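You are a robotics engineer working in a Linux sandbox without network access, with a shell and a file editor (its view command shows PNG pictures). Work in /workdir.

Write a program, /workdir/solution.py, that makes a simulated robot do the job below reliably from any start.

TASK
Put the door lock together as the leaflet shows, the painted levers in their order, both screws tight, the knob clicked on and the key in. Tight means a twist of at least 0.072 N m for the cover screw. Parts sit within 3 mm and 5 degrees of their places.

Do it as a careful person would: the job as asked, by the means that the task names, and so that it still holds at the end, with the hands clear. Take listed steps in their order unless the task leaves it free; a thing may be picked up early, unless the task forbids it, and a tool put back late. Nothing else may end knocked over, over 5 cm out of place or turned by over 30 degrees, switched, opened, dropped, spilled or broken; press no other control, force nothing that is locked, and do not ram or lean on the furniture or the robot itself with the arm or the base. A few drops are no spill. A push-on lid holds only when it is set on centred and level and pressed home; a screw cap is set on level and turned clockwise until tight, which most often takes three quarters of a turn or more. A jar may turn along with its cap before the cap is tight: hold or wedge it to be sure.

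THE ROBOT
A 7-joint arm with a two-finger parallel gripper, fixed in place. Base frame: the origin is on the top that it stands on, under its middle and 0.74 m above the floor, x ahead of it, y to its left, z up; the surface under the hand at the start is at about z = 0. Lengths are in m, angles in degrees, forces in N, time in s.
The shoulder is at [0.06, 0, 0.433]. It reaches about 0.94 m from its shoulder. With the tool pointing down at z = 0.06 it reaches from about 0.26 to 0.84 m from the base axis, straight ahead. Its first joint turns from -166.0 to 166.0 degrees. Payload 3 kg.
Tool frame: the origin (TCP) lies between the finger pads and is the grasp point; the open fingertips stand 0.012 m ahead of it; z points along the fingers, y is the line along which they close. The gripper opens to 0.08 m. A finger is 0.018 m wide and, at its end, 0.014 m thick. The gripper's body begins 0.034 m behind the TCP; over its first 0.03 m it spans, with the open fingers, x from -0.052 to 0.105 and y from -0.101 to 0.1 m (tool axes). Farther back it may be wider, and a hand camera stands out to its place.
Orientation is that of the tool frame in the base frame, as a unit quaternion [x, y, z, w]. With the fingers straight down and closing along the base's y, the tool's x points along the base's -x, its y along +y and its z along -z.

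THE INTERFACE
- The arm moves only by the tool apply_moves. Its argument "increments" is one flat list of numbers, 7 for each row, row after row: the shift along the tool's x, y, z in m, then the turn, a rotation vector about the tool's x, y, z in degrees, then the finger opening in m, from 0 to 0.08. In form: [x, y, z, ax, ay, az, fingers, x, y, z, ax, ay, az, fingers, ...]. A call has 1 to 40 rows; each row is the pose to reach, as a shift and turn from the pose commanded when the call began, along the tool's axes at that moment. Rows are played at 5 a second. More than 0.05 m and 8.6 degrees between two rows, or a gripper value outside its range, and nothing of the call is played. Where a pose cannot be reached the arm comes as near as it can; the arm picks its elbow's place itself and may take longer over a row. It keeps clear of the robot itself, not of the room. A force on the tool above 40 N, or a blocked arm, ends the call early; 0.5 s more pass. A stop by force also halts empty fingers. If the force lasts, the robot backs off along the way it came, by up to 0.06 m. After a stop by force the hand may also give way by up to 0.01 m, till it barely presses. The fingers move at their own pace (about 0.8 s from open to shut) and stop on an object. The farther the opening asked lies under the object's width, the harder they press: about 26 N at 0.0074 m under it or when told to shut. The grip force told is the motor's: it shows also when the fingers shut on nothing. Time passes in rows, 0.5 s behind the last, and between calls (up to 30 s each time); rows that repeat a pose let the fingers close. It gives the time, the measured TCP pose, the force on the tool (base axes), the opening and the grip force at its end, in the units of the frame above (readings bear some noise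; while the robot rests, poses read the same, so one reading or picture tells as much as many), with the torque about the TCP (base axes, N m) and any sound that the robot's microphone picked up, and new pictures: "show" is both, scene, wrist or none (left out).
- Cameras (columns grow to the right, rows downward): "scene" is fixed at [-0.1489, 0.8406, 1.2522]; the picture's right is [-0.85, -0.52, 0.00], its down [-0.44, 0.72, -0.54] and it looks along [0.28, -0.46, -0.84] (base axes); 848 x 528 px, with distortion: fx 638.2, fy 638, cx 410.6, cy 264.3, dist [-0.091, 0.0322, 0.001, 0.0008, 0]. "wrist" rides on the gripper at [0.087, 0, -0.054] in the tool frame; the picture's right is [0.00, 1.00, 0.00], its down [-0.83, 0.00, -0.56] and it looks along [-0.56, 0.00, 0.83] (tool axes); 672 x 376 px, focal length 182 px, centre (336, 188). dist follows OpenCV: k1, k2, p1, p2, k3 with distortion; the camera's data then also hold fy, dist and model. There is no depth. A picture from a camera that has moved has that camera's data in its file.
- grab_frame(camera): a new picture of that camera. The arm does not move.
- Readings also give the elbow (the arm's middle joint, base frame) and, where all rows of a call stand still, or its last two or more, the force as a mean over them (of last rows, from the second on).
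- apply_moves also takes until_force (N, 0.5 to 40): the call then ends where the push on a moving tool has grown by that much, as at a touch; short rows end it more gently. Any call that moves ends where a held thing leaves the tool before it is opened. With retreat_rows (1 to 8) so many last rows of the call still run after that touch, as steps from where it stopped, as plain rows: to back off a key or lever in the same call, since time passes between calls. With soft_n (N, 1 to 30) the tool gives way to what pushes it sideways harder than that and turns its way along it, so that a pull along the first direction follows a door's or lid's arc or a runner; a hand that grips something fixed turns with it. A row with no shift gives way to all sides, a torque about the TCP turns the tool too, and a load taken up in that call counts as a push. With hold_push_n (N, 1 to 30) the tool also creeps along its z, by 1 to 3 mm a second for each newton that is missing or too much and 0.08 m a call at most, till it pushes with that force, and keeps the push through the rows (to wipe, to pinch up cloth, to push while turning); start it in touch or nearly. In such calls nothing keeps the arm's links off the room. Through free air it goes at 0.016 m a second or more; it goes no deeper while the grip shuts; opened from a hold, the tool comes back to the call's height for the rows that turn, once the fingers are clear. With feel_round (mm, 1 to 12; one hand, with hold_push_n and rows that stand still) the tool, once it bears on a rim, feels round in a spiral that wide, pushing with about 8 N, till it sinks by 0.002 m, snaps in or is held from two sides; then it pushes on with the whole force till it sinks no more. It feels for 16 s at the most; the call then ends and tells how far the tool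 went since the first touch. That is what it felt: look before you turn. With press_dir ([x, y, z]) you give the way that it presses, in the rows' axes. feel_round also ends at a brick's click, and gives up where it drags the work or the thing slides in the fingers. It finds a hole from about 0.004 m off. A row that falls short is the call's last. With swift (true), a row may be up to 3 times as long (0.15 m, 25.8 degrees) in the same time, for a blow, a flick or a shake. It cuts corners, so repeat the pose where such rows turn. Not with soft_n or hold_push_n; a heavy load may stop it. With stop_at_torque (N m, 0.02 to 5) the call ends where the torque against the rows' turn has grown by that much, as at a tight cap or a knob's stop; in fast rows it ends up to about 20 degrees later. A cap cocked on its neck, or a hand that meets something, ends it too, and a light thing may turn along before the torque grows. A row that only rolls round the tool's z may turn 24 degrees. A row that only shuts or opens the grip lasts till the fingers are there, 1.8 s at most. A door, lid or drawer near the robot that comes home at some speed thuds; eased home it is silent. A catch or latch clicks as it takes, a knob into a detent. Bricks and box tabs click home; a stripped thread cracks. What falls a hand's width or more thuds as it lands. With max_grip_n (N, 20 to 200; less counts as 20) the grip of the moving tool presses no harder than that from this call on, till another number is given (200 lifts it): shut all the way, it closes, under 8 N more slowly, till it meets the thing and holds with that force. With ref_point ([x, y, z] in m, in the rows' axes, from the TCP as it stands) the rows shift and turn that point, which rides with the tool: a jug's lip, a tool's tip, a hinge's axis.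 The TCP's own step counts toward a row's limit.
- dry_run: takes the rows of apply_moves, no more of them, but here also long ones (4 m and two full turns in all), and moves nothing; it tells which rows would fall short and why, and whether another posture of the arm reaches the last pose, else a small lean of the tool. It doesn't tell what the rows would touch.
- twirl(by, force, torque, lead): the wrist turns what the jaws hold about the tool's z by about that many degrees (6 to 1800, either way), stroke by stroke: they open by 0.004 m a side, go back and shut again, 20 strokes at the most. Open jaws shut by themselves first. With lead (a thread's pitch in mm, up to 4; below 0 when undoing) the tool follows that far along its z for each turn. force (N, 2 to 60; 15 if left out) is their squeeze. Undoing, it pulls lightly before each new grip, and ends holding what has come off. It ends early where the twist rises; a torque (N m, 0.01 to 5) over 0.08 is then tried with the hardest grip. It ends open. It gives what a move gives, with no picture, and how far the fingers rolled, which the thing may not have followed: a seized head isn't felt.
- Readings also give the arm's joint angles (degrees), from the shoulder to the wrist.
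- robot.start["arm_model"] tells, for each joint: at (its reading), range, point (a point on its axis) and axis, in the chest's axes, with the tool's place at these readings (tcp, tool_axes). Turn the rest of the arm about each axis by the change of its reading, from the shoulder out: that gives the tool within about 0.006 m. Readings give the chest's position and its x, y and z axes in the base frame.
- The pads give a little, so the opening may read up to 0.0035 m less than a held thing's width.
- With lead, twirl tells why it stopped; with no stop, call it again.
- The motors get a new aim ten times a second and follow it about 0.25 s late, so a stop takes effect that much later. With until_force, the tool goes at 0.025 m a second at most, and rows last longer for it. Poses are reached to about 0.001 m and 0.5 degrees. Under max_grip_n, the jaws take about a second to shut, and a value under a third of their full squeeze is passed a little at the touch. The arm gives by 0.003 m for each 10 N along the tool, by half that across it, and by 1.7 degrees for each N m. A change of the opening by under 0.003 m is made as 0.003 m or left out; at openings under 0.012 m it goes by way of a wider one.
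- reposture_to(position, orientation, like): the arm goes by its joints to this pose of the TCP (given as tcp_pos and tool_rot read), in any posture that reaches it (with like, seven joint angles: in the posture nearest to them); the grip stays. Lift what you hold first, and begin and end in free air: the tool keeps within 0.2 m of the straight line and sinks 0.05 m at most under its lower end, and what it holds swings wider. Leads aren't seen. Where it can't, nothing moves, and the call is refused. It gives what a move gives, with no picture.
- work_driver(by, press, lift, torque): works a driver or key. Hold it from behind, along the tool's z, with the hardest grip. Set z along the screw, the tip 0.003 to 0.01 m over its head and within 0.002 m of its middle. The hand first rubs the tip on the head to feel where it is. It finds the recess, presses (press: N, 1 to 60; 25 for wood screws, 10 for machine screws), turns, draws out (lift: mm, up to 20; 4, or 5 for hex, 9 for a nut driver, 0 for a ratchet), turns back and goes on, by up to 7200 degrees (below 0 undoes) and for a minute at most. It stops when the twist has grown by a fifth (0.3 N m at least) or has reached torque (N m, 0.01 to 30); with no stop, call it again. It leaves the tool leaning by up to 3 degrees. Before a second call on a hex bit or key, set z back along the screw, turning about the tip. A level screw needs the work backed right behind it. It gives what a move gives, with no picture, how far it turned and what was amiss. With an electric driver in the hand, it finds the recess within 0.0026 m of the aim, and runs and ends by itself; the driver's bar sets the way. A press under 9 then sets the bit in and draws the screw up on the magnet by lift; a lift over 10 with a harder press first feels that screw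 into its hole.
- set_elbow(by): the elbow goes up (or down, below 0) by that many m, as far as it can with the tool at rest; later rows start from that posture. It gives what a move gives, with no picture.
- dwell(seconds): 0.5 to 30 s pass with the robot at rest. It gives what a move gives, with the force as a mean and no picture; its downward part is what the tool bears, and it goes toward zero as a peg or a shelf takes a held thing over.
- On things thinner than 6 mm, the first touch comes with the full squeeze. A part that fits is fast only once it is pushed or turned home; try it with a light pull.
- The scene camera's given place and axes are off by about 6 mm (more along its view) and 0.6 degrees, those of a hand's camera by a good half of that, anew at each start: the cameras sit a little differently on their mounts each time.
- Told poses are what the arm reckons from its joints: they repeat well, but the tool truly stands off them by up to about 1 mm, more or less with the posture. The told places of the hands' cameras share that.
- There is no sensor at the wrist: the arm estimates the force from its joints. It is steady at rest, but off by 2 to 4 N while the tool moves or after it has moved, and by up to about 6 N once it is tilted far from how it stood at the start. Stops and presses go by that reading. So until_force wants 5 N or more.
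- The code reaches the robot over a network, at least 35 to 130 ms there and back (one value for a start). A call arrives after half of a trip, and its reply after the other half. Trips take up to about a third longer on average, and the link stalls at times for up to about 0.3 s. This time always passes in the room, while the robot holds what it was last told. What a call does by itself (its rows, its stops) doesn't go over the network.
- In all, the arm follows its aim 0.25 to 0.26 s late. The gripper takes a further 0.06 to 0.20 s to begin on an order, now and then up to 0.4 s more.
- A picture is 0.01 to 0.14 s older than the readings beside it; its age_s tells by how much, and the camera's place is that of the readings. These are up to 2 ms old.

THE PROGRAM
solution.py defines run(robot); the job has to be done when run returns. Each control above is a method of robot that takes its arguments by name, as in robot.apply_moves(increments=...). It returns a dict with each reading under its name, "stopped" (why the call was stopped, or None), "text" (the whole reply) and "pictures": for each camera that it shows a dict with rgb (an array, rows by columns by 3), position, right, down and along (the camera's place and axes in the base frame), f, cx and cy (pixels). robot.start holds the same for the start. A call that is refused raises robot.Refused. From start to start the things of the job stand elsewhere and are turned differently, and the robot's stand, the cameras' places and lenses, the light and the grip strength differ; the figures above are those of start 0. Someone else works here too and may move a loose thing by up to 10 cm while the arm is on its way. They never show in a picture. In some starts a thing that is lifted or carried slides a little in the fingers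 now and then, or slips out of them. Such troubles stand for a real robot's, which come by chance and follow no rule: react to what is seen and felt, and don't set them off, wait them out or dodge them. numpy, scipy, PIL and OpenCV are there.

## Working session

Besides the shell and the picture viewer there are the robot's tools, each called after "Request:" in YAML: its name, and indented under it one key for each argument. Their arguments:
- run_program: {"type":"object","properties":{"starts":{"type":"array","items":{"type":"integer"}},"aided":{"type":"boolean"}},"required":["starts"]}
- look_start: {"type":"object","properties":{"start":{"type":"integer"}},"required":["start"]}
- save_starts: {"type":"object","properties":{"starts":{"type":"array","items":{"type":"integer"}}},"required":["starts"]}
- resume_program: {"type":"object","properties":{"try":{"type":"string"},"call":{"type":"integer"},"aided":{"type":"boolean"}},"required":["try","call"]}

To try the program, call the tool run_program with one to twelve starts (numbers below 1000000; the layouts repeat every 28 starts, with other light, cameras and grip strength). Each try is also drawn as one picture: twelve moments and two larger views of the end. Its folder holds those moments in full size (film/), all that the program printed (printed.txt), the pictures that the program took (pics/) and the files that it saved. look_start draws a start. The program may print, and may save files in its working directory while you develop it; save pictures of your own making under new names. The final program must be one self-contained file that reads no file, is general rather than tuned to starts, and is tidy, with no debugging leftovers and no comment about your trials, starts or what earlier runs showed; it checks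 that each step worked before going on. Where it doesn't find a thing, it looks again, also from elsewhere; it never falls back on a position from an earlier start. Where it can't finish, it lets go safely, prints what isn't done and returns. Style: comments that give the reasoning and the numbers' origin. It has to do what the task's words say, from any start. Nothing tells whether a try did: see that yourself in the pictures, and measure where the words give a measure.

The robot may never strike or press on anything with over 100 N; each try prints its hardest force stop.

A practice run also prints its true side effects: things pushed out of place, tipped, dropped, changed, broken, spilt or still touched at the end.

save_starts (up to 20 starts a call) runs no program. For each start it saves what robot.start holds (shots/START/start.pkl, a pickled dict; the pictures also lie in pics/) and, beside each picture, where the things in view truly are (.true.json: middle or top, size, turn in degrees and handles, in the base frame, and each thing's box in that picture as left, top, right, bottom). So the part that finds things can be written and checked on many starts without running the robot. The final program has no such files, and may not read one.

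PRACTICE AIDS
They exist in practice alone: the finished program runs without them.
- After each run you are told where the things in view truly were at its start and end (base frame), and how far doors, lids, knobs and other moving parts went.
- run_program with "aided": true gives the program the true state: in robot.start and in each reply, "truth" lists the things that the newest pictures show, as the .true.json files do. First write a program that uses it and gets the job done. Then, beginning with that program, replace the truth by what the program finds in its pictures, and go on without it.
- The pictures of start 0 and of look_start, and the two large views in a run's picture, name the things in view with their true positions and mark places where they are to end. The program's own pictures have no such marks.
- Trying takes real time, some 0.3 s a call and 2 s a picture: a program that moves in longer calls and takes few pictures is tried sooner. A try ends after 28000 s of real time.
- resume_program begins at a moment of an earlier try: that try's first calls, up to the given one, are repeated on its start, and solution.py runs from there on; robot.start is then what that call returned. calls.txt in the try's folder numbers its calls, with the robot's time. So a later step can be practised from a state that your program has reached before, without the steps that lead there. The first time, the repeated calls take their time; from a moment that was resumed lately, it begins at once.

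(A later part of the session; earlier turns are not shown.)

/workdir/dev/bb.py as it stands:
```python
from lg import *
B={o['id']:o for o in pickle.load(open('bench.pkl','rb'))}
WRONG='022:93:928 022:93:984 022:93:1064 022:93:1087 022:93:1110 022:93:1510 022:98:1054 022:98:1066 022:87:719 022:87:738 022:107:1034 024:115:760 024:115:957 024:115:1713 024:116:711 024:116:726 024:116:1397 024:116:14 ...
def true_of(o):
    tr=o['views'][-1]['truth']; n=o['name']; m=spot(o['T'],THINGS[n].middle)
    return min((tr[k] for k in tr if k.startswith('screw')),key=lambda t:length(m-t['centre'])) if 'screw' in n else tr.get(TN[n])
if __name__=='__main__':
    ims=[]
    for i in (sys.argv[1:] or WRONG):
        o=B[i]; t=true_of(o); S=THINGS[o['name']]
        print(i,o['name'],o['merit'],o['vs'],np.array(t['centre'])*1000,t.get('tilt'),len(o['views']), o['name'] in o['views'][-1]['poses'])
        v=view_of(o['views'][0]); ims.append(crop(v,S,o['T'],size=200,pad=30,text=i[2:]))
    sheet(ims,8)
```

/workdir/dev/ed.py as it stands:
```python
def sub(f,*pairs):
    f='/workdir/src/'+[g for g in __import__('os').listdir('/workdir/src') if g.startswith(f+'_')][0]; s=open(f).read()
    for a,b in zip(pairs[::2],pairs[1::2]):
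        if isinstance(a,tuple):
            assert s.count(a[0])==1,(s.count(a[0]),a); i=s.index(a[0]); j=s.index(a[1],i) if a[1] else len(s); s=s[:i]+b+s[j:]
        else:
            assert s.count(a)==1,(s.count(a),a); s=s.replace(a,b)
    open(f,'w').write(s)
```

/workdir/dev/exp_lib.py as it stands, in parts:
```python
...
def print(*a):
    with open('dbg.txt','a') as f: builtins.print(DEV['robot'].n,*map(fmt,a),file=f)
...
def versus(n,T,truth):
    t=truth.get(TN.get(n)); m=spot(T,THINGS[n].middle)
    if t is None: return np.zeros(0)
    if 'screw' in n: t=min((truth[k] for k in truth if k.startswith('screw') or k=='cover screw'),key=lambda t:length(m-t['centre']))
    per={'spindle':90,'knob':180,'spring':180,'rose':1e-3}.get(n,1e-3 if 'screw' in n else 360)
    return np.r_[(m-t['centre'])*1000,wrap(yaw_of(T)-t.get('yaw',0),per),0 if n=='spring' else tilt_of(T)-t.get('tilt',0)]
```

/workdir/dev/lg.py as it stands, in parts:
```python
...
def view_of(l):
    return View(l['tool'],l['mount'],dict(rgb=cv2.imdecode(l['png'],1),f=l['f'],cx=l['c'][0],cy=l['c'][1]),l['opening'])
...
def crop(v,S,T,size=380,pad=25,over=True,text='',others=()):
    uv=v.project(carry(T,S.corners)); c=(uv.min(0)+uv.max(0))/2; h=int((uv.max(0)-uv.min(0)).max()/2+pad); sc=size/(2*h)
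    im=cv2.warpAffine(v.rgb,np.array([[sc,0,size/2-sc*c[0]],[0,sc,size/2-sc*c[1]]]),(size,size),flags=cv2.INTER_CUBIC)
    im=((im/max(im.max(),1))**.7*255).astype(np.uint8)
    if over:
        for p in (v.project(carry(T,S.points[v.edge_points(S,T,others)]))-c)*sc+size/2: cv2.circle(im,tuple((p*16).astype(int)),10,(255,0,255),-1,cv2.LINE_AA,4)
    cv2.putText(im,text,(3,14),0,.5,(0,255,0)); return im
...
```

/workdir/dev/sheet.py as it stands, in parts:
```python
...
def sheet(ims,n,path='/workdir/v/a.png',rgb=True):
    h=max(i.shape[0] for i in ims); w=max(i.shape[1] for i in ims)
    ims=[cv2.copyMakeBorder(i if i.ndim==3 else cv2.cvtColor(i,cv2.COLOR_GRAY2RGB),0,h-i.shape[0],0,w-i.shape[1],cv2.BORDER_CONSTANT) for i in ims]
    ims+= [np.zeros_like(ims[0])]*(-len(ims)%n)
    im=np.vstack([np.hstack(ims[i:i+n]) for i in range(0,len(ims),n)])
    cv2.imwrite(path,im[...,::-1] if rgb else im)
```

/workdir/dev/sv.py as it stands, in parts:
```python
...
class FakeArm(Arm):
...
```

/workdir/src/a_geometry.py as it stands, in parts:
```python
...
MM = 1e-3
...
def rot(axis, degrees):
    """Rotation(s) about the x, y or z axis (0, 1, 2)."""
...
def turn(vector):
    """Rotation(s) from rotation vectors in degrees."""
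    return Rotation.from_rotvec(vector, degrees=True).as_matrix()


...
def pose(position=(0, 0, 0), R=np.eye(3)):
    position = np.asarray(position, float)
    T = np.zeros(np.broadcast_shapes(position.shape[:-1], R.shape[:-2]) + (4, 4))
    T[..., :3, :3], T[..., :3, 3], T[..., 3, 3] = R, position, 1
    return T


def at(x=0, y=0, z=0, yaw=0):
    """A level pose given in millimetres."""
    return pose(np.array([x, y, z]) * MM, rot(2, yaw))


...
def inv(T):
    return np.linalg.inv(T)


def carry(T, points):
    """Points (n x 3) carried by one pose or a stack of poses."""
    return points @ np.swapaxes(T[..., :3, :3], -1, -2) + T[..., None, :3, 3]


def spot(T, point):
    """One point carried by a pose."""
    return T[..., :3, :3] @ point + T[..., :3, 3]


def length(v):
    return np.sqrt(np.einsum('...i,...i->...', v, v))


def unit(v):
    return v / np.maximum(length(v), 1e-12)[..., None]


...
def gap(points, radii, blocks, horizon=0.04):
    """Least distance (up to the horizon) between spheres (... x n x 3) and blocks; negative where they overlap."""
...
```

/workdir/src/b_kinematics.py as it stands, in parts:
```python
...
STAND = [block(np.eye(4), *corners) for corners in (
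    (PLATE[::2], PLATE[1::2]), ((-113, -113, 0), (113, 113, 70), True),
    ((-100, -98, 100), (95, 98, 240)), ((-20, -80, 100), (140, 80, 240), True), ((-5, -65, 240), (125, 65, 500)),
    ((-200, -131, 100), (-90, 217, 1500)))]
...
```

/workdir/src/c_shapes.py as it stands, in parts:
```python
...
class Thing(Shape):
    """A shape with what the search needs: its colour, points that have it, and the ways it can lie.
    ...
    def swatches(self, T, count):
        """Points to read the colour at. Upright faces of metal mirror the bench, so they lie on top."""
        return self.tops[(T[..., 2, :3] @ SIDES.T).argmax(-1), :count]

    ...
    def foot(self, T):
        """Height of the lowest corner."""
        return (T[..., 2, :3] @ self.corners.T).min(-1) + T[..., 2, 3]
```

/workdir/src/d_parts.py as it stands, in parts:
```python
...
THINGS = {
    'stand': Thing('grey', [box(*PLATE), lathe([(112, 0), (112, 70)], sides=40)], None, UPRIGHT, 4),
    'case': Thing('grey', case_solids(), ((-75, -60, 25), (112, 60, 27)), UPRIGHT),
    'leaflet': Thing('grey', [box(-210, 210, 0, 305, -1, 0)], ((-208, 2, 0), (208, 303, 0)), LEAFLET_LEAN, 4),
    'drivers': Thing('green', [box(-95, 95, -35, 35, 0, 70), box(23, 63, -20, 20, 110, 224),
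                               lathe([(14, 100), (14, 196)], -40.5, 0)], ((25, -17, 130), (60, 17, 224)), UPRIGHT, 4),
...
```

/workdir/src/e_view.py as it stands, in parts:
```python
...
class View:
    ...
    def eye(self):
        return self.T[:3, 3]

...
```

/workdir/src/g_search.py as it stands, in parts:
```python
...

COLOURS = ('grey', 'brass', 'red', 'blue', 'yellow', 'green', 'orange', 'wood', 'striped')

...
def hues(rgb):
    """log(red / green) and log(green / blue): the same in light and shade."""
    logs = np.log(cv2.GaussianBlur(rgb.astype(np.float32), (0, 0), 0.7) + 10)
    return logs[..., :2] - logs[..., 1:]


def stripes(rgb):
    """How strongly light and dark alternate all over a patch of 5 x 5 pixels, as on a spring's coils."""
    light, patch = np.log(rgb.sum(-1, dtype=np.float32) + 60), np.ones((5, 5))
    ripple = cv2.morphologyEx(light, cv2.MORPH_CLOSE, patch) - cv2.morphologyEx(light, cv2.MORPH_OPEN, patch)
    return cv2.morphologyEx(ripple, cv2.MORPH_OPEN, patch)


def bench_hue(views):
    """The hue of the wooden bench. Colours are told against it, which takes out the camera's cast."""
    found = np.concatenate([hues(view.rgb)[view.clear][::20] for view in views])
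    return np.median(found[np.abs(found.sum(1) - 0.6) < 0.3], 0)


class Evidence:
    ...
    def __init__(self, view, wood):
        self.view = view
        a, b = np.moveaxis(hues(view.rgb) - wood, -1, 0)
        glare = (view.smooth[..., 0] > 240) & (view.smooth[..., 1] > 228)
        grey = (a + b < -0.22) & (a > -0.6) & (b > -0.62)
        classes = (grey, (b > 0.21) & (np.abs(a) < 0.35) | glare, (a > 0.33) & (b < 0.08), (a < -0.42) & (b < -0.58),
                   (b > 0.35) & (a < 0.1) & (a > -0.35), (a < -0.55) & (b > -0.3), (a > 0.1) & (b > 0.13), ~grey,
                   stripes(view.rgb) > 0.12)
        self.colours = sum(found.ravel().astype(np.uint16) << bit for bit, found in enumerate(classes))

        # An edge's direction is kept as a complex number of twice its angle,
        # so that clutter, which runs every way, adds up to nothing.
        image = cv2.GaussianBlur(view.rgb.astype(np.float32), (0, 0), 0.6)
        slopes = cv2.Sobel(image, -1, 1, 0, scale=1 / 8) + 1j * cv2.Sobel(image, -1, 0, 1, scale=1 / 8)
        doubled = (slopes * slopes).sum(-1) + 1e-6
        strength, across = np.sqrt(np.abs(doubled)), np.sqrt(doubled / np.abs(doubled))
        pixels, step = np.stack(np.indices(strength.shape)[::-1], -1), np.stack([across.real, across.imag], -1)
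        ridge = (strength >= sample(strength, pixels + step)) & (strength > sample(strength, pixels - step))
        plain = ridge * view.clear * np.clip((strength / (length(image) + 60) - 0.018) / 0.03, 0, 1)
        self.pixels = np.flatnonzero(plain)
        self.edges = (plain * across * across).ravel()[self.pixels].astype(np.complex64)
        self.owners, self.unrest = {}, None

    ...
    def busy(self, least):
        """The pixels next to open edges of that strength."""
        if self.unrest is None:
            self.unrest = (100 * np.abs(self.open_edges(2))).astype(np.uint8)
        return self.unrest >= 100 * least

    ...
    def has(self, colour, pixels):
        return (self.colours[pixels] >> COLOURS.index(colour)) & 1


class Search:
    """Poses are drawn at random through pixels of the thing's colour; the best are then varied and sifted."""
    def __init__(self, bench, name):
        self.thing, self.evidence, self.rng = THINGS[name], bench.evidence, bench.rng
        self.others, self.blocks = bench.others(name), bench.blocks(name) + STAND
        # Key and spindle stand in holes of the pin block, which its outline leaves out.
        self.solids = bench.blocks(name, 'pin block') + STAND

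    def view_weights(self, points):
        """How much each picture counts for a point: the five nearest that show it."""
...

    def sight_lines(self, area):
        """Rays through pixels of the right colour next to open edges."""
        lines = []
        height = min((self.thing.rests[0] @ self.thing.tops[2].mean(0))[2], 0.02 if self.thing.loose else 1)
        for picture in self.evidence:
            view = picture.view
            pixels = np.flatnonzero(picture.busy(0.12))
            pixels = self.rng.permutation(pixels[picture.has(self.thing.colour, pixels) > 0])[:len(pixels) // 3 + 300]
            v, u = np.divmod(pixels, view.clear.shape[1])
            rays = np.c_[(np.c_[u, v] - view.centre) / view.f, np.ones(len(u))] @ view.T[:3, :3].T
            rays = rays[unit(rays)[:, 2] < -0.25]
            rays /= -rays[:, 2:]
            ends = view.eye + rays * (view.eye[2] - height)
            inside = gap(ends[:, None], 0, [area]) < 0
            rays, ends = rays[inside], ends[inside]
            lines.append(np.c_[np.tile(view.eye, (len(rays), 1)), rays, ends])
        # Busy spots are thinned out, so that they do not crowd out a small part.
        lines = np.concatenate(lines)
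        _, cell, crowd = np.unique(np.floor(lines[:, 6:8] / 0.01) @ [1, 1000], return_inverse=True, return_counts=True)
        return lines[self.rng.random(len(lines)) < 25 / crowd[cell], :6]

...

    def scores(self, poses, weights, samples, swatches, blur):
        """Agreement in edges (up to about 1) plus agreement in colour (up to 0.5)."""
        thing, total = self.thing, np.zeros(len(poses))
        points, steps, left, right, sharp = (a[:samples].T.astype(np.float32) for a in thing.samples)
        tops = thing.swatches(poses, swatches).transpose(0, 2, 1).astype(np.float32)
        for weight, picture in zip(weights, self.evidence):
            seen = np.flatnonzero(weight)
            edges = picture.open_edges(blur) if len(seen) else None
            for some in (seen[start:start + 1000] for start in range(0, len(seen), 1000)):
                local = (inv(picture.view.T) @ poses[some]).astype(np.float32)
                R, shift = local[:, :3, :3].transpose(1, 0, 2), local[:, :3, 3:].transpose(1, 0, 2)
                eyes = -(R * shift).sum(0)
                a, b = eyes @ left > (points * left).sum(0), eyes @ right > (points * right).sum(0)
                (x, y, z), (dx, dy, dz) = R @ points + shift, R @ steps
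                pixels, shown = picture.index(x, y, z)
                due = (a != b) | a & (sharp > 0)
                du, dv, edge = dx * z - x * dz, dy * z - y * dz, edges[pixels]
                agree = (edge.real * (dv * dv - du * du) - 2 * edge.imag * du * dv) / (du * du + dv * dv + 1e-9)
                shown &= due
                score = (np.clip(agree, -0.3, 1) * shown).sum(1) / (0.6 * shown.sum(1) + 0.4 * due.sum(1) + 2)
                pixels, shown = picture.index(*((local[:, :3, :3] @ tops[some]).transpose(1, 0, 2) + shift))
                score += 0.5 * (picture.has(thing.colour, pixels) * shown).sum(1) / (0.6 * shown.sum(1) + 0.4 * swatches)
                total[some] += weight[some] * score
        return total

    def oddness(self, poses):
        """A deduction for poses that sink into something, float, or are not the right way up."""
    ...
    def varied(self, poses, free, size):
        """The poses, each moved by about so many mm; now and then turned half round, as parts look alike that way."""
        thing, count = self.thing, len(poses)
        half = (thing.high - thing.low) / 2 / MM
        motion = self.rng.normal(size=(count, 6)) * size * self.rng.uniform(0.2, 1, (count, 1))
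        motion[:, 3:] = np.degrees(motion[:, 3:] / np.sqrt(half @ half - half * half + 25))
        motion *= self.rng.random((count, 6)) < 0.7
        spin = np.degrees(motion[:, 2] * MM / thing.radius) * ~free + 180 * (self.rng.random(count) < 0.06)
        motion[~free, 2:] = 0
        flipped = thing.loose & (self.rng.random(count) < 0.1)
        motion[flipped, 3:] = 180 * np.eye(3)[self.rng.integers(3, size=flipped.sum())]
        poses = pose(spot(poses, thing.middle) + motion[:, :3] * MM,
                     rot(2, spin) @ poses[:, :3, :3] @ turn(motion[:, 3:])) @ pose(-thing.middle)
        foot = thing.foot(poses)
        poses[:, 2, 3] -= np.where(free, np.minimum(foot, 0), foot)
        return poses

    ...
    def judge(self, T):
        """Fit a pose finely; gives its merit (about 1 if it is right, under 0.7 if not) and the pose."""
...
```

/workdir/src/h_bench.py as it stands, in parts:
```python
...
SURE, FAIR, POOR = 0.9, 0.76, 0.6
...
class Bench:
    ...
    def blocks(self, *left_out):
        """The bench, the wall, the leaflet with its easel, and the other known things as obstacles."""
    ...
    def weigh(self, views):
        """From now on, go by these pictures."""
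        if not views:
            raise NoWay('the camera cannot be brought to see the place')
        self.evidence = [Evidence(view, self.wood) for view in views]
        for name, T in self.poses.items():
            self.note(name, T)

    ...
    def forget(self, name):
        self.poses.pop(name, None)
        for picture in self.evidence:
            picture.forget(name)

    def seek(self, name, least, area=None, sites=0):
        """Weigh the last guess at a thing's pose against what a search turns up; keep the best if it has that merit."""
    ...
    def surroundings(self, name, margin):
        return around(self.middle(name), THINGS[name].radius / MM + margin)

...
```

View /workdir/v/a.png

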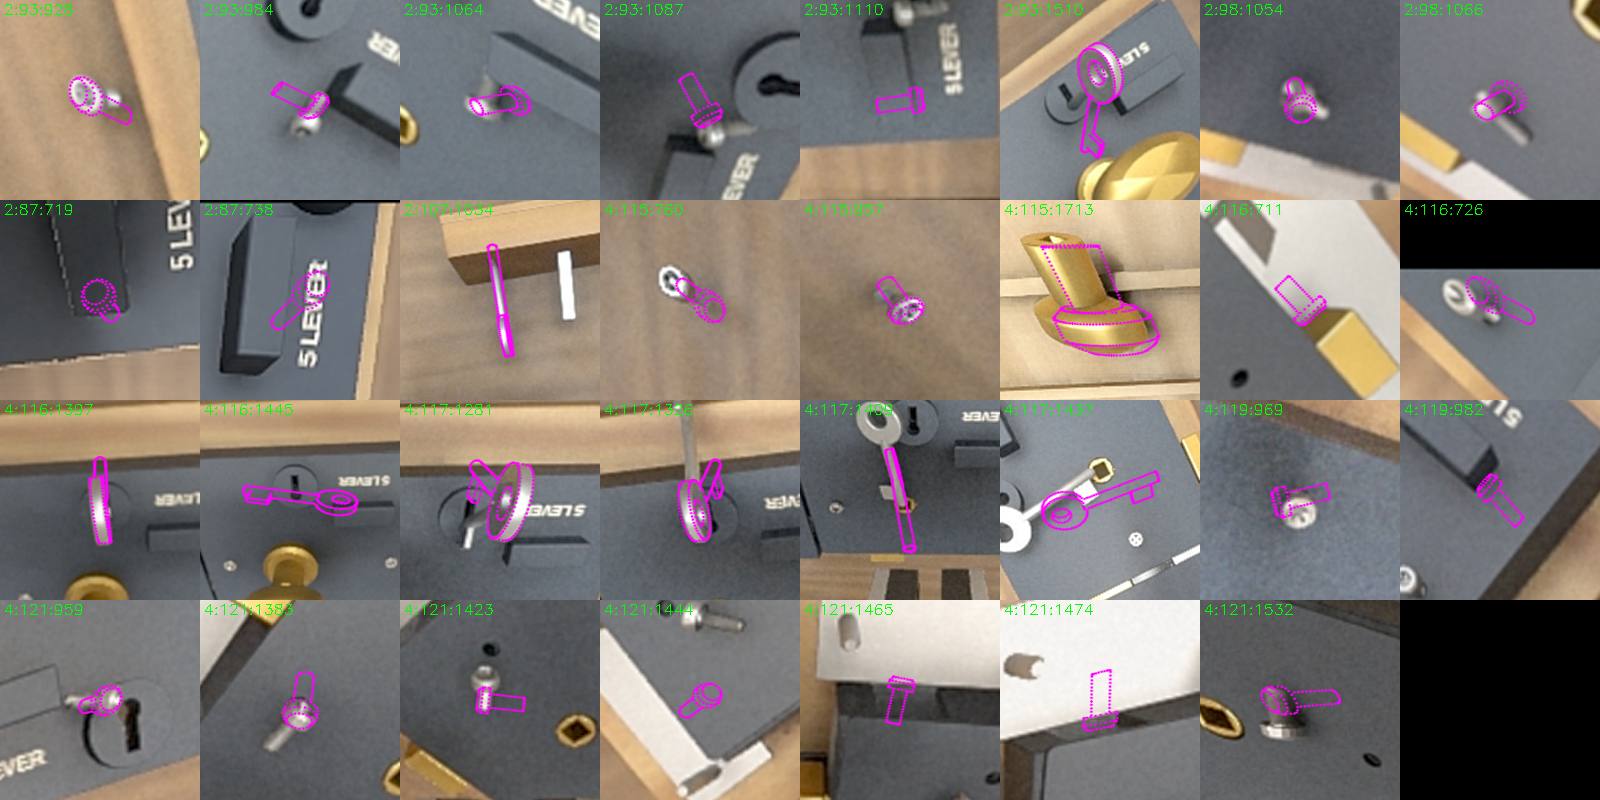

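```bash
cd /workdir; cat src/d_parts.py; sed -n '/^class Thing/,$p' src/c_shapes.py
```

```text
# ----------------------------------------------------------------------------
# The things of the job, measured from close pictures (mm). Each stands on z = 0
# of its frame and is turned as it sits in the case: x toward the keep, y toward
# the snib.
# ----------------------------------------------------------------------------

BOARD, FLOOR, RIM = 22, 25, 45
SPINDLE_AXIS, KEY_AXIS, PIVOT = (14, 16), (5, -42), (-46, -14)
POSTS = ((-62, 18), (60, 16))


def ring(outer, inner, z0, z1, x=0, y=0):
    return prism(circle(outer, x, y), z0, z1, [circle(inner, x, y)])


def case_solids():
    walls = [(-80, -77, -65, 65), (-77, 80, -65, -62), (-77, 21.6, 62, 65), (42.4, 80, 62, 65),
             (77, 80, -62, -30), (77, 80, 2, 31), (77, 80, 53, 62)]
    ribs = [(-24, -12, -3.5, -0.3), (-24, -12, -27.7, -24.5), (-33.8, -30.7, -22, -6), (-33, -13, 31.6, 34.5),
            (-33, -13, 49.5, 52.4), (28, 40, 34.5, 37.5), (28, 40, 46.5, 49.5)]
    return ([box(-104.4, 127.6, -91.6, 91.6, 0, BOARD), box(-80, 80, -65, 65, BOARD, FLOOR),
             box(80, 115.5, -71.3, 71.3, BOARD, FLOOR), box(16, 48, 65, 78, BOARD, FLOOR),
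             box(-46.5, -42, 34.5, 49.5, FLOOR, 39),
             ring(11, 7.3, FLOOR, 28, *SPINDLE_AXIS), ring(5.5, 3.5, FLOOR, 28, *KEY_AXIS),
             lathe([(7.5, FLOOR), (7.5, 29)], *PIVOT), lathe([(3.5, 29), (3.5, 41.8), (1.8, RIM)], *PIVOT)]
            + [box(*wall, FLOOR, RIM) for wall in walls] + [box(*rib, FLOOR, 28.8) for rib in ribs]
            + [ring(6.5, 2.8, FLOOR, RIM, *post) for post in POSTS]
            + [lathe([(3, FLOOR), (3, 38.5), (1.6, 41)], 101, y) for y in (-63, 63)]
            + [lathe([(4.5, BOARD), (4.5, 23.5)], x, y) for x in (-94, 117.3) for y in (-81.4, 81.4)])


def lever(colour, belly):
    """A lever about its pivot hole; the five differ in how far the belly bulges."""
    outline = [(-10, -7), (-7, -10), (22.5, -10), (35, -belly), (65, -belly), (74.5, -12), (92, -12), (92, 12),
               (10, 12), (-7, 10), (-10, 7)]
    return Thing(colour, [prism(outline, 0, 2.4, [circle(4.1), rectangle(60, 68, -7.2, 7.2), rectangle(72, 80, -4.3, 4.3)]),
                          mark(rectangle(8, 56, -9.2, 11), 2.4)], ((9, -9, 2.4), (55, 9, 2.4)))


def knob_solids():
    rings = ((20, 11.6, 26), (25.9, 16.1, 30), (27, 16.5, 40.4), (24.5, 13.4, 44), (18.1, 10, 47.7))
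    return [lathe([(11, 0), (11, 26)]), loft([level(circle(1) * [a, b], z) for a, b, z in rings])]


UPRIGHT, LEAFLET_LEAN = np.eye(3), rot(0, 60)
HALVES, QUARTERS, ALL_ROUND = (rot(2, np.arange(0, 360, step)) for step in (180, 90, 15))
SCREW = Thing('grey', [lathe([(2.3, 0), (2.3, 11.7)]), lathe([(4.3, 11.7), (4.3, 14.1), (3.3, 15.5)])],
              spacing=1, spins=2, twins=ALL_ROUND)
THINGS = {
    'stand': Thing('grey', [box(*PLATE), lathe([(112, 0), (112, 70)], sides=40)], None, UPRIGHT, 4),
    'case': Thing('grey', case_solids(), ((-75, -60, 25), (112, 60, 27)), UPRIGHT),
    'leaflet': Thing('grey', [box(-210, 210, 0, 305, -1, 0)], ((-208, 2, 0), (208, 303, 0)), LEAFLET_LEAN, 4),
    'drivers': Thing('green', [box(-95, 95, -35, 35, 0, 70), box(23, 63, -20, 20, 110, 224),
                               lathe([(14, 100), (14, 196)], -40.5, 0)], ((25, -17, 130), (60, 17, 224)), UPRIGHT, 4),
    'rack': Thing('wood', [box(-130, 130, -128, 128, 0, 6)]
                  + [box(x - 4, x + 4, -119, 119, 6, 14.8) for x in (-102, -42, 40, 100)], None, UPRIGHT, 4),
    'pin block': Thing('wood', [box(-79, 79, -20, 20, 0, 22.6)], None, UPRIGHT, 2),
    'cover': Thing('grey', [prism(rectangle(-80, 80, -65, 65), 0, 2.5,
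                                  [circle(3.1, *POSTS[0]), circle(3.1, *POSTS[1]), circle(7.7, *SPINDLE_AXIS)]),
                            box(-57.2, -18.1, -33, -21, 2.5, 12.5), lathe([(13.8, 2.5), (13.8, 8.5)], 5, -46.5),
                            mark(circle(4, *KEY_AXIS), 8.5), mark(rectangle(2.4, 7.6, -55.7, -45), 8.5)]),
    'keep': Thing('grey', [box(-15.4, 15.4, -71, 71, 21, 23.3), box(12.6, 15.4, -71, 71, 0, 21),
                           box(-15.4, 12.6, -71, -55, 0, 21), box(-15.4, 12.6, 55, 71, 0, 21)]),
    'red lever': lever('red', 13.4), 'blue lever': lever('blue', 15.3), 'green lever': lever('green', 14.3),
    'orange lever': lever('orange', 16.2), 'yellow lever': lever('yellow', 17.2),
    'latch bolt': Thing('grey', [box(-50.5, -43.4, -12, 10.6, 0, 15), box(-43.4, 12.7, -2, 6, 0, 13), moved(
        prism([(12.7, 0), (50.3, 0), (50.3, 2.8), (37.8, 17), (12.7, 17)], -12, 8), rot(0, 90))]),
    'deadbolt': Thing('brass', [box(-62, 26.8, -9.8, 9.8, 0, 3.1), box(26.8, 62.1, -14.8, 14.8, 0, 15.9),
                                lathe([(3, 3), (3, 15.8), (1.6, 19)], -2, 0)]),
    'knob': Thing('brass', knob_solids(), twins=HALVES),
    'rose': Thing('brass', [lathe([(20, 0), (20, 7.5), (17.3, 10)], sides=32), mark(circle(6.1), 10)],
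                  spins=2, twins=ALL_ROUND),
    'snib': Thing('brass', [box(-14, 14, 2.3, 12.3, 0, 19), box(-9.3, 9.3, -3.2, 2.3, 0, 14),
                            box(-8, 8, -12.3, -3.2, 0, 14)]),
    'follower': Thing('brass', [lathe([(6.8, 0), (6.8, 3.5)]), lathe([(10, 3.5), (10, 16.5)]),
                                box(-9, -2.2, 4, 20.5, 4, 14.6),
                                prism(circle(6.8), 16.5, 22.5, [rectangle(-4.3, 4.3, -4.3, 4.3)])]),
    'key': Thing('grey', [moved(prism(circle(13, 0, 59.7), -2.2, 2.2, [circle(5.6, 0, 62.4)]), rot(2, 90) @ rot(0, 90)),
                          lathe([(2.9, 0), (2.9, 48)]), box(-1.3, 1.3, -12.8, -2, 5, 18.2)]),
    'spindle': Thing('grey', [box(-4, 4, -4, 4, 0, 56)], twins=np.r_[QUARTERS, QUARTERS @ rot(0, 180)]),
    'spring': Thing('striped', [moved(lathe([(6.6, -17.2), (6.6, 17.2)]), rot(1, 90))], spins=0, twins=HALVES,
                    coils=[moved(lathe([(6.7, x), (6.7, x + 2)]), rot(1, 90)) for x in (-12, -1, 10)]),
    'first screw': SCREW, 'second screw': SCREW,
}
class Thing(Shape):
    """A shape with what the search needs: its colour, points that have it, and the ways it can lie.

    A fixture has a stance. A round thing spins about one axis; twins are the turns that leave a thing alike.
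    """

    def __init__(self, colour, solids, coloured=None, stance=None, spacing=1.5, spins=None, twins=(np.eye(3),), coils=()):
        super().__init__(solids, spacing)
        rng = np.random.default_rng(0)
        inner = rng.uniform(self.low, self.high, (1500, 3))
        self.inner = inner[self.holds(inner)]
        self.colour, self.centre, self.loose, self.spins = colour, self.inner.mean(0), stance is None, spins
        self.twins = pose(self.middle, np.array(twins)) @ pose(-self.middle)
        self.rests = self.stable_rests(rng) if self.loose else np.array([stance])
        self.surface = self.scatter(np.ones(len(self.normals)), 600, np.random.default_rng(0))
        self.tops = np.array([self.top(side, rng) if coloured is None else rng.uniform(*coloured, (48, 3)) * MM
                              for side in SIDES])

        # Edge points for the search, those first that show from most sides.
        looks = Shape([*solids, *coils], spacing) if coils else self
        shown = np.where(looks.sharp, 1, 0.3) * (0.3 if self.loose else 1e-6)
        for eye in rot(2, np.arange(10, 360, 45)) @ np.array([0.15, 0, 0.25]) + self.middle:
            shown[looks.visible(eye)] += 1
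        order = np.argsort(rng.exponential(size=len(shown)) / (shown * length(looks.steps)))
        self.samples = [a[order] for a in (looks.points, unit(looks.steps), looks.left, looks.right, looks.sharp)]

    def scatter(self, weights, count, rng):
        """Random points on the faces, with their normals."""
        a, b, c = self.triangles.transpose(1, 0, 2)
        area = length(np.cross(b - a, c - a)) * weights
        chosen = rng.choice(len(area), count, p=area / area.sum())
        points = np.einsum('ni,nij->nj', rng.dirichlet([1, 1, 1], count), self.triangles[chosen])
        good = self.holds(points - 0.3 * MM * self.normals[chosen])
        return points[good], self.normals[chosen[good]]

    def top(self, side, rng):
        """Points on the faces that look up when that side is up."""
        points, _ = self.scatter(self.normals @ side > 0.6, 200, rng)
        return np.resize(points[~self.hides(side + 0.01, points)], (48, 3))

    def swatches(self, T, count):
        """Points to read the colour at. Upright faces of metal mirror the bench, so they lie on top."""
        return self.tops[(T[..., 2, :3] @ SIDES.T).argmax(-1), :count]

    def stable_rests(self, rng):
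        """Upright for one half; for the other, on faces of the hull that the centre of mass lies over."""
        hull = ConvexHull(self.corners)
        normals, offsets = hull.equations[:, :3], hull.equations[:, 3]
        feet = self.centre - normals * (normals @ self.centre + offsets)[:, None]
        a, b, c = self.corners[hull.simplices].transpose(1, 0, 2)
        chance = length(np.cross(b - a, c - a)) * ((feet @ normals.T + offsets).max(1) < 0.01 * MM)
        return np.array([np.eye(3)] * 24 + [Rotation.align_vectors(-Z, normal)[0].as_matrix()
                                            for normal in rng.choice(normals, 24, p=chance / chance.sum())])

    def poise(self, R):
        """Height of the centre of mass over the lowest corner. A thing that is let go tips the way that lowers it."""
        return (R[..., 2, :3] @ (self.centre - self.corners).T).max(-1)

    def upright_twin(self, T):
        """Of the poses that look the same, the most upright one; a round thing gets its y axis level."""
        twins = T @ (self.twins if self.spins is None else pose(R=rot(self.spins, np.arange(360))))
        return twins[(tilt_of(twins).round(1) + np.abs(twins[:, 2, 1]) * (self.spins is not None)).argmin()]

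    def levelled(self, T):
        """The pose without a tilt that is too small for the pictures to tell."""
        if tilt_of(T) > (13 if self.radius < 10 * MM else np.degrees(1.3 * MM / self.radius)):
            return T
        return pose(spot(T, self.middle), rot(2, yaw_of(T))) @ pose(-self.middle)

    def foot(self, T):
        """Height of the lowest corner."""
        return (T[..., 2, :3] @ self.corners.T).min(-1) + T[..., 2, 3]
```

```bash
cd /workdir/dev; cat > t.py <<'EOF'
from bb import *
def steel(view,wood):
    a, b = np.moveaxis(hues(view.rgb) - wood, -1, 0)
    grey = (a + b < -0.22) & (a > -0.6) & (b > -0.62)
    ground=cv2.medianBlur(view.rgb,61)
    lighter=np.log((cv2.GaussianBlur(view.rgb.astype(np.float32), (0, 0), 0.7)+10)/(ground+10.))
    ga,gb=np.moveaxis(hues(ground) - wood, -1, 0)
    return grey & ((ga+gb>-.22) | (lighter[...,0]>0.15)| (lighter[...,0]-lighter[...,2]>0.1))
ims=[]
for i in WRONG[::2]+[k for k,o in B.items() if o['name']=='spindle'][:4]:
    o=B[i]; S=THINGS[o['name']]
    v=view_of(o['views'][1]); ims.append(crop(v,S,o['T'],size=200,pad=40,text=i[2:],over=False))
    t=time.time(); m=steel(v,o['wood']); dt=time.time()-t
    v.rgb=np.repeat(m[...,None],3,-1).astype(np.uint8)*255; ims.append(crop(v,S,o['T'],size=200,pad=40,over=False))
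print(dt)
sheet(ims,8)
EOF
timeout -s INT 200 python3 t.py
```

```text
0.02446126937866211
```

View /workdir/v/a.png

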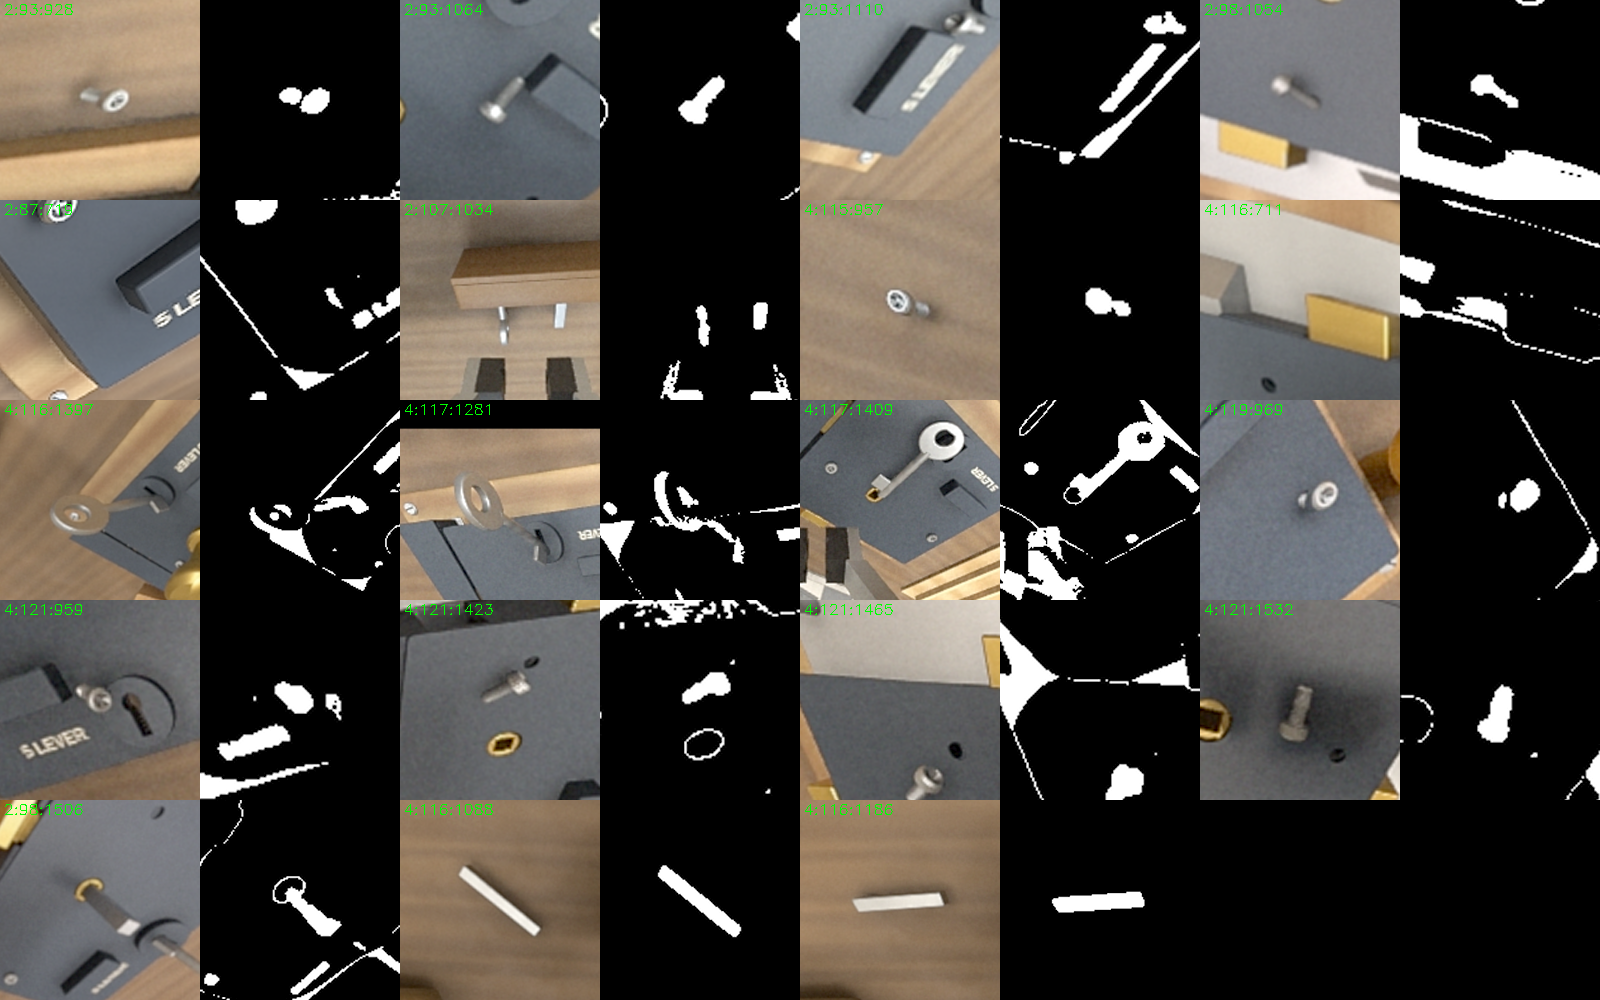

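```bash
cd /workdir/dev; cp -r ../src ../src_bak5; cat > e1.py <<'EOF'
from ed import sub
sub('g',"'wood', 'striped')","'wood', 'striped', 'steel')",
'''def bench_hue(views):''','''def stands_out(rgb, wood):
    """Where a small grey part can be told from its ground: on wood, or lighter or warmer than the cover's paint."""
    ground = cv2.medianBlur(rgb, 61)
    red, _, blue = np.moveaxis(np.log((cv2.GaussianBlur(rgb, (0, 0), 0.7) + 10.0) / (ground + 10.0)), -1, 0)
    return ((hues(ground) - wood).sum(-1) > -0.22) | (red > 0.15) | (red - blue > 0.1)


def bench_hue(views):''',
"stripes(view.rgb) > 0.12)","stripes(view.rgb) > 0.12, grey & stands_out(view.rgb, wood))",
"""        self.solids = bench.blocks(name, 'pin block') + STAND
""","""        self.solids = bench.blocks(name, 'pin block') + STAND
        self.cover = bench.poses.get('cover')
""",
('''    def sight_lines(self, area):''','''    def scores(self'''),'''    def ground(self, eyes, rays):
        """Height of the flat ground that each sight line ends on: the bench, or the cover, where small parts also lie."""
        if self.cover is None or not self.thing.loose:
            return np.zeros(len(rays))
        top = spot(self.cover, 2.5 * MM * Z)[2]
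        ends = carry(inv(self.cover), eyes + rays * (eyes[..., 2:] - top))
        return top * (np.abs(ends) < THINGS['cover'].high).all(1)

    def sight_lines(self, area):
        """Rays through pixels of the right colour next to open edges."""
        lines = []
        height = min((self.thing.rests[0] @ self.thing.tops[2].mean(0))[2], 0.02 if self.thing.loose else 1)
        for picture in self.evidence:
            view = picture.view
            pixels = np.flatnonzero(picture.busy(0.12))
            pixels = self.rng.permutation(pixels[picture.has(self.thing.colour, pixels) > 0])[:len(pixels) // 3 + 300]
            v, u = np.divmod(pixels, view.clear.shape[1])
            rays = np.c_[(np.c_[u, v] - view.centre) / view.f, np.ones(len(u))] @ view.T[:3, :3].T
            rays = rays[unit(rays)[:, 2] < -0.25]
            rays /= -rays[:, 2:]
            ends = view.eye + rays * (view.eye[2] - height - self.ground(view.eye, rays))[:, None]
            inside = gap(ends[:, None], 0, [area]) < 0
            rays, ends = rays[inside], ends[inside]
            lines.append(np.c_[np.tile(view.eye, (len(rays), 1)), rays, ends])
        # Busy spots are thinned out, so that they do not crowd out a small part.
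        lines = np.concatenate(lines)
        _, cell, crowd = np.unique(np.floor(lines[:, 6:8] / 0.01) @ [1, 1000], return_inverse=True, return_counts=True)
        return lines[self.rng.random(len(lines)) < 25 / crowd[cell], :6]

    def guesses(self, lines, count):
        """Poses that put a point of the thing on a sight line: at rest on the ground, or raised and free to tilt."""
        thing, rng = self.thing, self.rng
        lines, rest = lines[rng.integers(len(lines), size=count)], rng.integers(len(thing.rests), size=count)
        free = thing.loose & (rng.random(count) < 0.6)
        R = rot(2, rng.uniform(0, 360, count)) @ thing.rests[rest]
        anchors = np.einsum('nij,nj->ni', R, thing.swatches(thing.rests, 48)[rest, rng.integers(48, size=count)])
        height = anchors[:, 2] - thing.foot(pose(R=thing.rests))[rest]
        height += np.where(free, rng.triangular(0, 12, 62, count) * MM, self.ground(lines[:, :3], lines[:, 3:]))
        points = lines[:, :3] + lines[:, 3:] * (lines[:, 2] - height)[:, None]
        return pose(points - anchors, R), points, free

''',
'''        half = (thing.high - thing.low) / 2 / MM
''','''        half, ground = (thing.high - thing.low) / 2 / MM, thing.foot(poses)
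''',
'''        poses = pose(spot(poses, thing.middle) + motion[:, :3] * MM,
                     rot(2, spin) @ poses[:, :3, :3] @ turn(motion[:, 3:])) @ pose(-thing.middle)
''','''        # Where one end of a thing fits already, it has to swing about that end.
        pivots = np.where((flipped | (np.abs(spin) > 90))[:, None], thing.middle, self.rng.choice(thing.inner, count))
        poses = pose((poses @ pose(pivots))[:, :3, 3] + motion[:, :3] * MM,
                     rot(2, spin) @ poses[:, :3, :3] @ turn(motion[:, 3:])) @ pose(-pivots)
''',
"np.minimum(foot, 0), foot)","np.minimum(foot, 0), foot - ground)")
sub('d',"SCREW = Thing('grey'","SCREW = Thing('steel'","'key': Thing('grey'","'key': Thing('steel'","'spindle': Thing('grey'","'spindle': Thing('steel'")
EOF
python3 e1.py; grep -n "def around" -A5 ../src/*.py
cat > br.py <<'EOF'
from bb import *
from multiprocessing import Pool
cv2.setNumThreads(1)
def bench_of(o,seed=0):
    l=o['views'][-1]; b=Bench(FakeArm(l['mount'])); b.rng=np.random.default_rng(seed); b.poses=dict(l['poses']); b.guesses=dict(b.poses); b.wood=o['wood']
    b.guesses.setdefault(o['name'],o['T']); b.guesses.setdefault('pin block',at(0,0,0)); b.weigh([view_of(v) for v in o['views']]); return b
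def one(i):
    o=B[i]; b=bench_of(o); n=o['name']; t=time.process_time(); b.seek(n,POOR,b.surroundings(n,25)); T=b.guesses[n]
    return i,b.merits.get(n,0),versus(n,T,o['views'][-1]['truth']),T,time.process_time()-t
if __name__=='__main__':
    ids=WRONG if sys.argv[1]=='w' else [k for k,o in B.items() if not o['bad']][::int(sys.argv[2])] if sys.argv[1]=='g' else sys.argv[1:]
    with Pool(2) as p: R=p.map(one,ids,1)
    ims=[]; good=[]
    for i,m,vs,T,t in R:
        o=B[i]; bad=length(vs[:3])>2.5 or abs(vs[4])>12 or abs(vs[3])>12
        if bad or m<.7:
            print(i,o['name'][:6],o['merit'],round(m,2),vs,'BAD' if bad else ''); ims+=[crop(view_of(v),THINGS[o['name']],T,size=200,pad=30,text=i[2:]) for v in o['views'][:2]]
        if not bad: good.append((o['merit'],m))
    print(len(good),'of',len(R),'merits old/new',np.round(np.percentile(good,[10,50,90],axis=0).T*100),'time',np.mean([r[4] for r in R]))
    if ims: sheet(ims[:40],8)
EOF
time timeout -s INT 500 python3 br.py w
```

```text
../src/a_geometry.py:131:def around(point, radius):
../src/a_geometry.py-132-    """The area within so many mm of a point."""
../src/a_geometry.py-133-    return block(pose(point * [1, 1, 0]), (-radius, -radius, -100), (radius, radius, 400), True)
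../src/a_geometry.py-134-
../src/a_geometry.py-135-
../src/a_geometry.py-136-def nearby(blocks, points, margin):
022:93:928 first  0.63 0.38 [-4.8  3.1  5.1 -0.  64.2] BAD
022:93:984 first  0.59 0.72 [  3.1   1.7  -4.   -0.  -63.3] BAD
022:93:1064 first  0.79 0.67 [ 1.8  2.4 -2.3 -0.  83. ] BAD
022:93:1087 first  0.63 0.69 [  3.6   2.7  -5.7   0.  -78. ] BAD
022:93:1110 first  0.64 0.63 [  6.3   2.4  -2.8   0.  -53.2] BAD
022:93:1510 key 0.82 0.87 [ 2.9  1.9  0.3  2.5 -1.6] BAD
022:98:1054 second 0.6 0.62 [ -6.4  -1.4  -2.7  -0.  106.2] BAD
022:98:1066 second 0.73 0.67 [ -5.4  -0.4  -4.4   0.  -49.8] BAD
022:87:719 second 0.54 0.78 [ 0.2 -1.8  2.1  0.   0. ] BAD
022:87:738 second 0.5 0.34 [-43.3  -3.6  -3.5  -0.    0. ] BAD
022:107:1034 key 0.57 0.56 [   0.6    2.    -1.4 -178.1   -3.3] BAD
024:115:760 second 0.45 0.42 [ 2.7  1.  -0.9  0.  75.5] BAD
024:115:957 second 0.66 0.52 [-0.   0.3 -4.5  0.  81. ] BAD
024:116:711 second 0.54 0.61 [ -10.  -150.6  -23.7    0.    60.5] BAD
024:116:726 second 0.54 0.67 [ 0.1 -1.7  3.2 -0.  15.7] BAD
024:116:1397 key 0.78 0.78 [-11.8  -0.7  -3.3   0.5 -28. ] BAD
024:116:1445 key 0.45 0.3 [148.5  35.3  90.3  19.2 -79.2] BAD
024:117:1281 key 0.78 0.77 [ -6.5   8.8  -1.9   1.5 -23.4] BAD
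024:117:1326 key 0.74 0.72 [ 11.6  -8.9  -5.1   0.2 -41. ] BAD
024:117:1409 key 0.67 0.66 [  0.2  -0.9  -2.9 161.6   2.3] BAD
024:117:1437 key 0.62 0.65 [ -2.5  -1.4  -6.1 172.9  15.9] BAD
024:119:969 second 0.48 0.71 [ 0.8  2.1  2.   0.  17. ] BAD
024:119:982 second 0.57 0.47 [-26.3   2.5 -15.8   0.    0. ] BAD
024:121:1423 second 0.69 0.77 [ -3.3  -3.2  -8.2  -0.  -78. ] BAD
024:121:1444 second 0.61 0.72 [ -2.6  -3.3  -3.6   0.  -62.3] BAD
6 of 31 merits old/new [[64. 66. 74.]
 [78. 80. 83.]] time 0.8652209359032257
real	0m32.261s
user	1m0.519s
sys	0m0.738s
```

```bash
cd /workdir/dev; cat > t.py <<'EOF'
from br import *
ims=[]
for i in [i for i in WRONG if 'screw' in B[i]['name']]:
    o=B[i]; n=o['name']; S=THINGS[n]; t=true_of(o); b=bench_of(o); b.forget(n); s=Search(b,n)
    G=pose(np.array(t['centre']),rot(2,np.arange(0,360,15))@rot(1,t.get('tilt',0)))@pose(-S.middle)
    if not t.get('tilt'): G=G[:1]
    m,T=max((s.judge(g) for g in G),key=first)
    w=s.view_weights(carry(T,S.swatches(T,8))).sum(1); w=w[:,None]/max(w.sum(),1e-6)
    print(i,round(m,2),versus(n,T,o['views'][-1]['truth']),s.scores(T[None],w,300,48,1),s.oddness(T[None]),w.ravel())
    ims+=[crop(view_of(v),S,T,size=130,pad=12,text=i[4:]) for v in o['views'][:3]]
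sheet(ims,12)
EOF
timeout -s INT 300 python3 t.py; sed -n '/^class Match/,/^def mount_from/p' ../src/e_view.py
```

```text
022:93:928 -0.12 [0. 0. 0. 0. 0.] [0.] [0.1] [0. 0. 0.]
022:93:984 0.69 [-0.8  0.6  0.3 -0.  -0.6] [0.7] [0.1] [0.3 0.3 0.5]
022:93:1064 0.6 [-0.5  0.4  0.4  0.  -0.2] [0.6] [0.1] [0.3 0.4 0.3]
022:93:1087 0.65 [-0.4  0.1  0.5  0.   0. ] [0.6] [0.1] [0.6 0.4 0.1]
022:93:1110 0.63 [-0.2  0.2  0.3  0.  -0.2] [0.6] [0.1] [0.4 0.3 0.3]
022:98:1054 0.52 [-0.8 -0.6  1.3 -0.  -1.9] [0.5] [0.1] [0.4 0.3 0.3]
022:98:1066 0.51 [-1.  -0.3  1.2  0.  -1.6] [0.5] [0.1] [0.3 0.4 0.3]
022:87:719 0.6 [ 0.3 -0.2  0.2  0.   2.6] [0.5] [0.1] [0.3 0.3 0.2 0.3]
022:87:738 0.68 [ 0.1  0.4  0.6 -0.   0.8] [0.5] [0.] [0.3 0.4 0.3]
024:115:760 -0.08 [ 0.  0.  0. -0.  0.] [0.] [0.1] [0. 0. 0.]
024:115:957 -0.08 [0. 0. 0. 0. 0.] [0.] [0.1] [0. 0. 0.]
024:116:711 -0.08 [ 0.  0.  0. -0.  0.] [0.] [0.1] [0. 0. 0.]
024:116:726 -0.08 [ 0.  0.  0. -0.  0.] [0.] [0.1] [0. 0. 0.]
024:119:969 0.54 [ 0.4  0.1  0.3 -0.   2.3] [0.5] [0.1] [0.5 0.3 0.3]
024:119:982 0.59 [ 0.4  0.2  0.4 -0.   1.8] [0.5] [0.1] [0.3 0.3 0.4]
024:121:959 0.81 [ 0.  -1.2  0.8 -0.   0.2] [0.8] [0.] [0.3 0.4 0.3]
024:121:1383 0.73 [-0.9 -0.4  0.2 -0.  -0.8] [0.7] [0.1] [0.4 0.3 0.3]
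024:121:1423 0.77 [-0.3 -0.6  0.3 -0.   1.9] [0.7] [0.1] [0.4 0.3 0.3]
024:121:1444 0.73 [-0.2 -0.8  0.7  0.  -1.4] [0.6] [0.1] [0.3 0.3 0.3]
024:121:1465 0.77 [-0.6 -0.8  0.5 -0.  -0.3] [0.7] [0.1] [0.3 0.4 0.3]
024:121:1474 0.79 [-0.4 -0.7  0.4  0.  -0. ] [0.7] [0.1] [0.3 0.3 0.3]
024:121:1532 0.81 [-0.2 -0.1  0.6 -0.  -1. ] [0.8] [0.1] [0.3 0.4 0.3]
class Match:
    """A shape's edge points paired with the edges of one picture."""

    def __init__(self, view, shape, T, shown, reach):
        self.points = carry(T, shape.points[shown])
        pixels = view.project(self.points)
        steps = view.project(self.points + shape.steps[shown] @ T[:3, :3].T) - pixels
        normals = unit(steps)[:, ::-1] * [1, -1]
        self.errors, plain = view.nearest_edges(pixels, normals, reach)
        self.extent = np.minimum(length(steps), 3) / 2
        self.weights = self.extent * plain / (1 + (self.errors / (0.35 * reach)) ** 2) ** 2
        self.support = self.extent * plain * np.exp(-self.errors ** 2)
        self.slopes = np.stack([((view.project(self.points + 0.01 * MM * axis) - pixels) * normals).sum(1) * 100
                                for axis in np.eye(3)], 1)

    def jacobian(self, frame):
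        """Pixels per mm and degree of a motion along and about the frame's axes."""
        arms = (self.points - frame[:3, 3]) / MM
        return np.c_[self.slopes @ frame[:3, :3], np.radians(np.cross(arms, self.slopes) @ frame[:3, :3])]


def fit(shape, T, views, spread, frame=None, others=(), reach=4.0):
    """Lay a shape's edges on those of the pictures; gives the pose and the share of edges found.

    The spread (mm and degrees, along and about the frame's axes) tells how far off the first pose may be.
    """
    frame = pose(spot(T, shape.middle)) if frame is None else frame
    start, motion, stiffness, found = inv(frame) @ T, np.zeros(6), 2 / np.square(spread), 0.0
    for step, span in enumerate(np.geomspace(reach, 1.2, 9)):
        if step % 4 == 0:
            shown = [view.edge_points(shape, T, others) for view in views]
        matches = [Match(view, shape, T, points, span) for view, points in zip(views, shown) if len(points) > 3]
        H, g = np.diag(stiffness), -stiffness * motion
        for match in matches:
            J = match.jacobian(frame)
            H, g = H + J.T * match.weights @ J, g + J.T * match.weights @ match.errors
        motion += np.linalg.solve(H, g)
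        T = frame @ nudge(motion) @ start
        found = sum(match.support.sum() for match in matches) / (sum(match.extent.sum() for match in matches) + 3)
    return T, found


def mount_from_pads(views):
```

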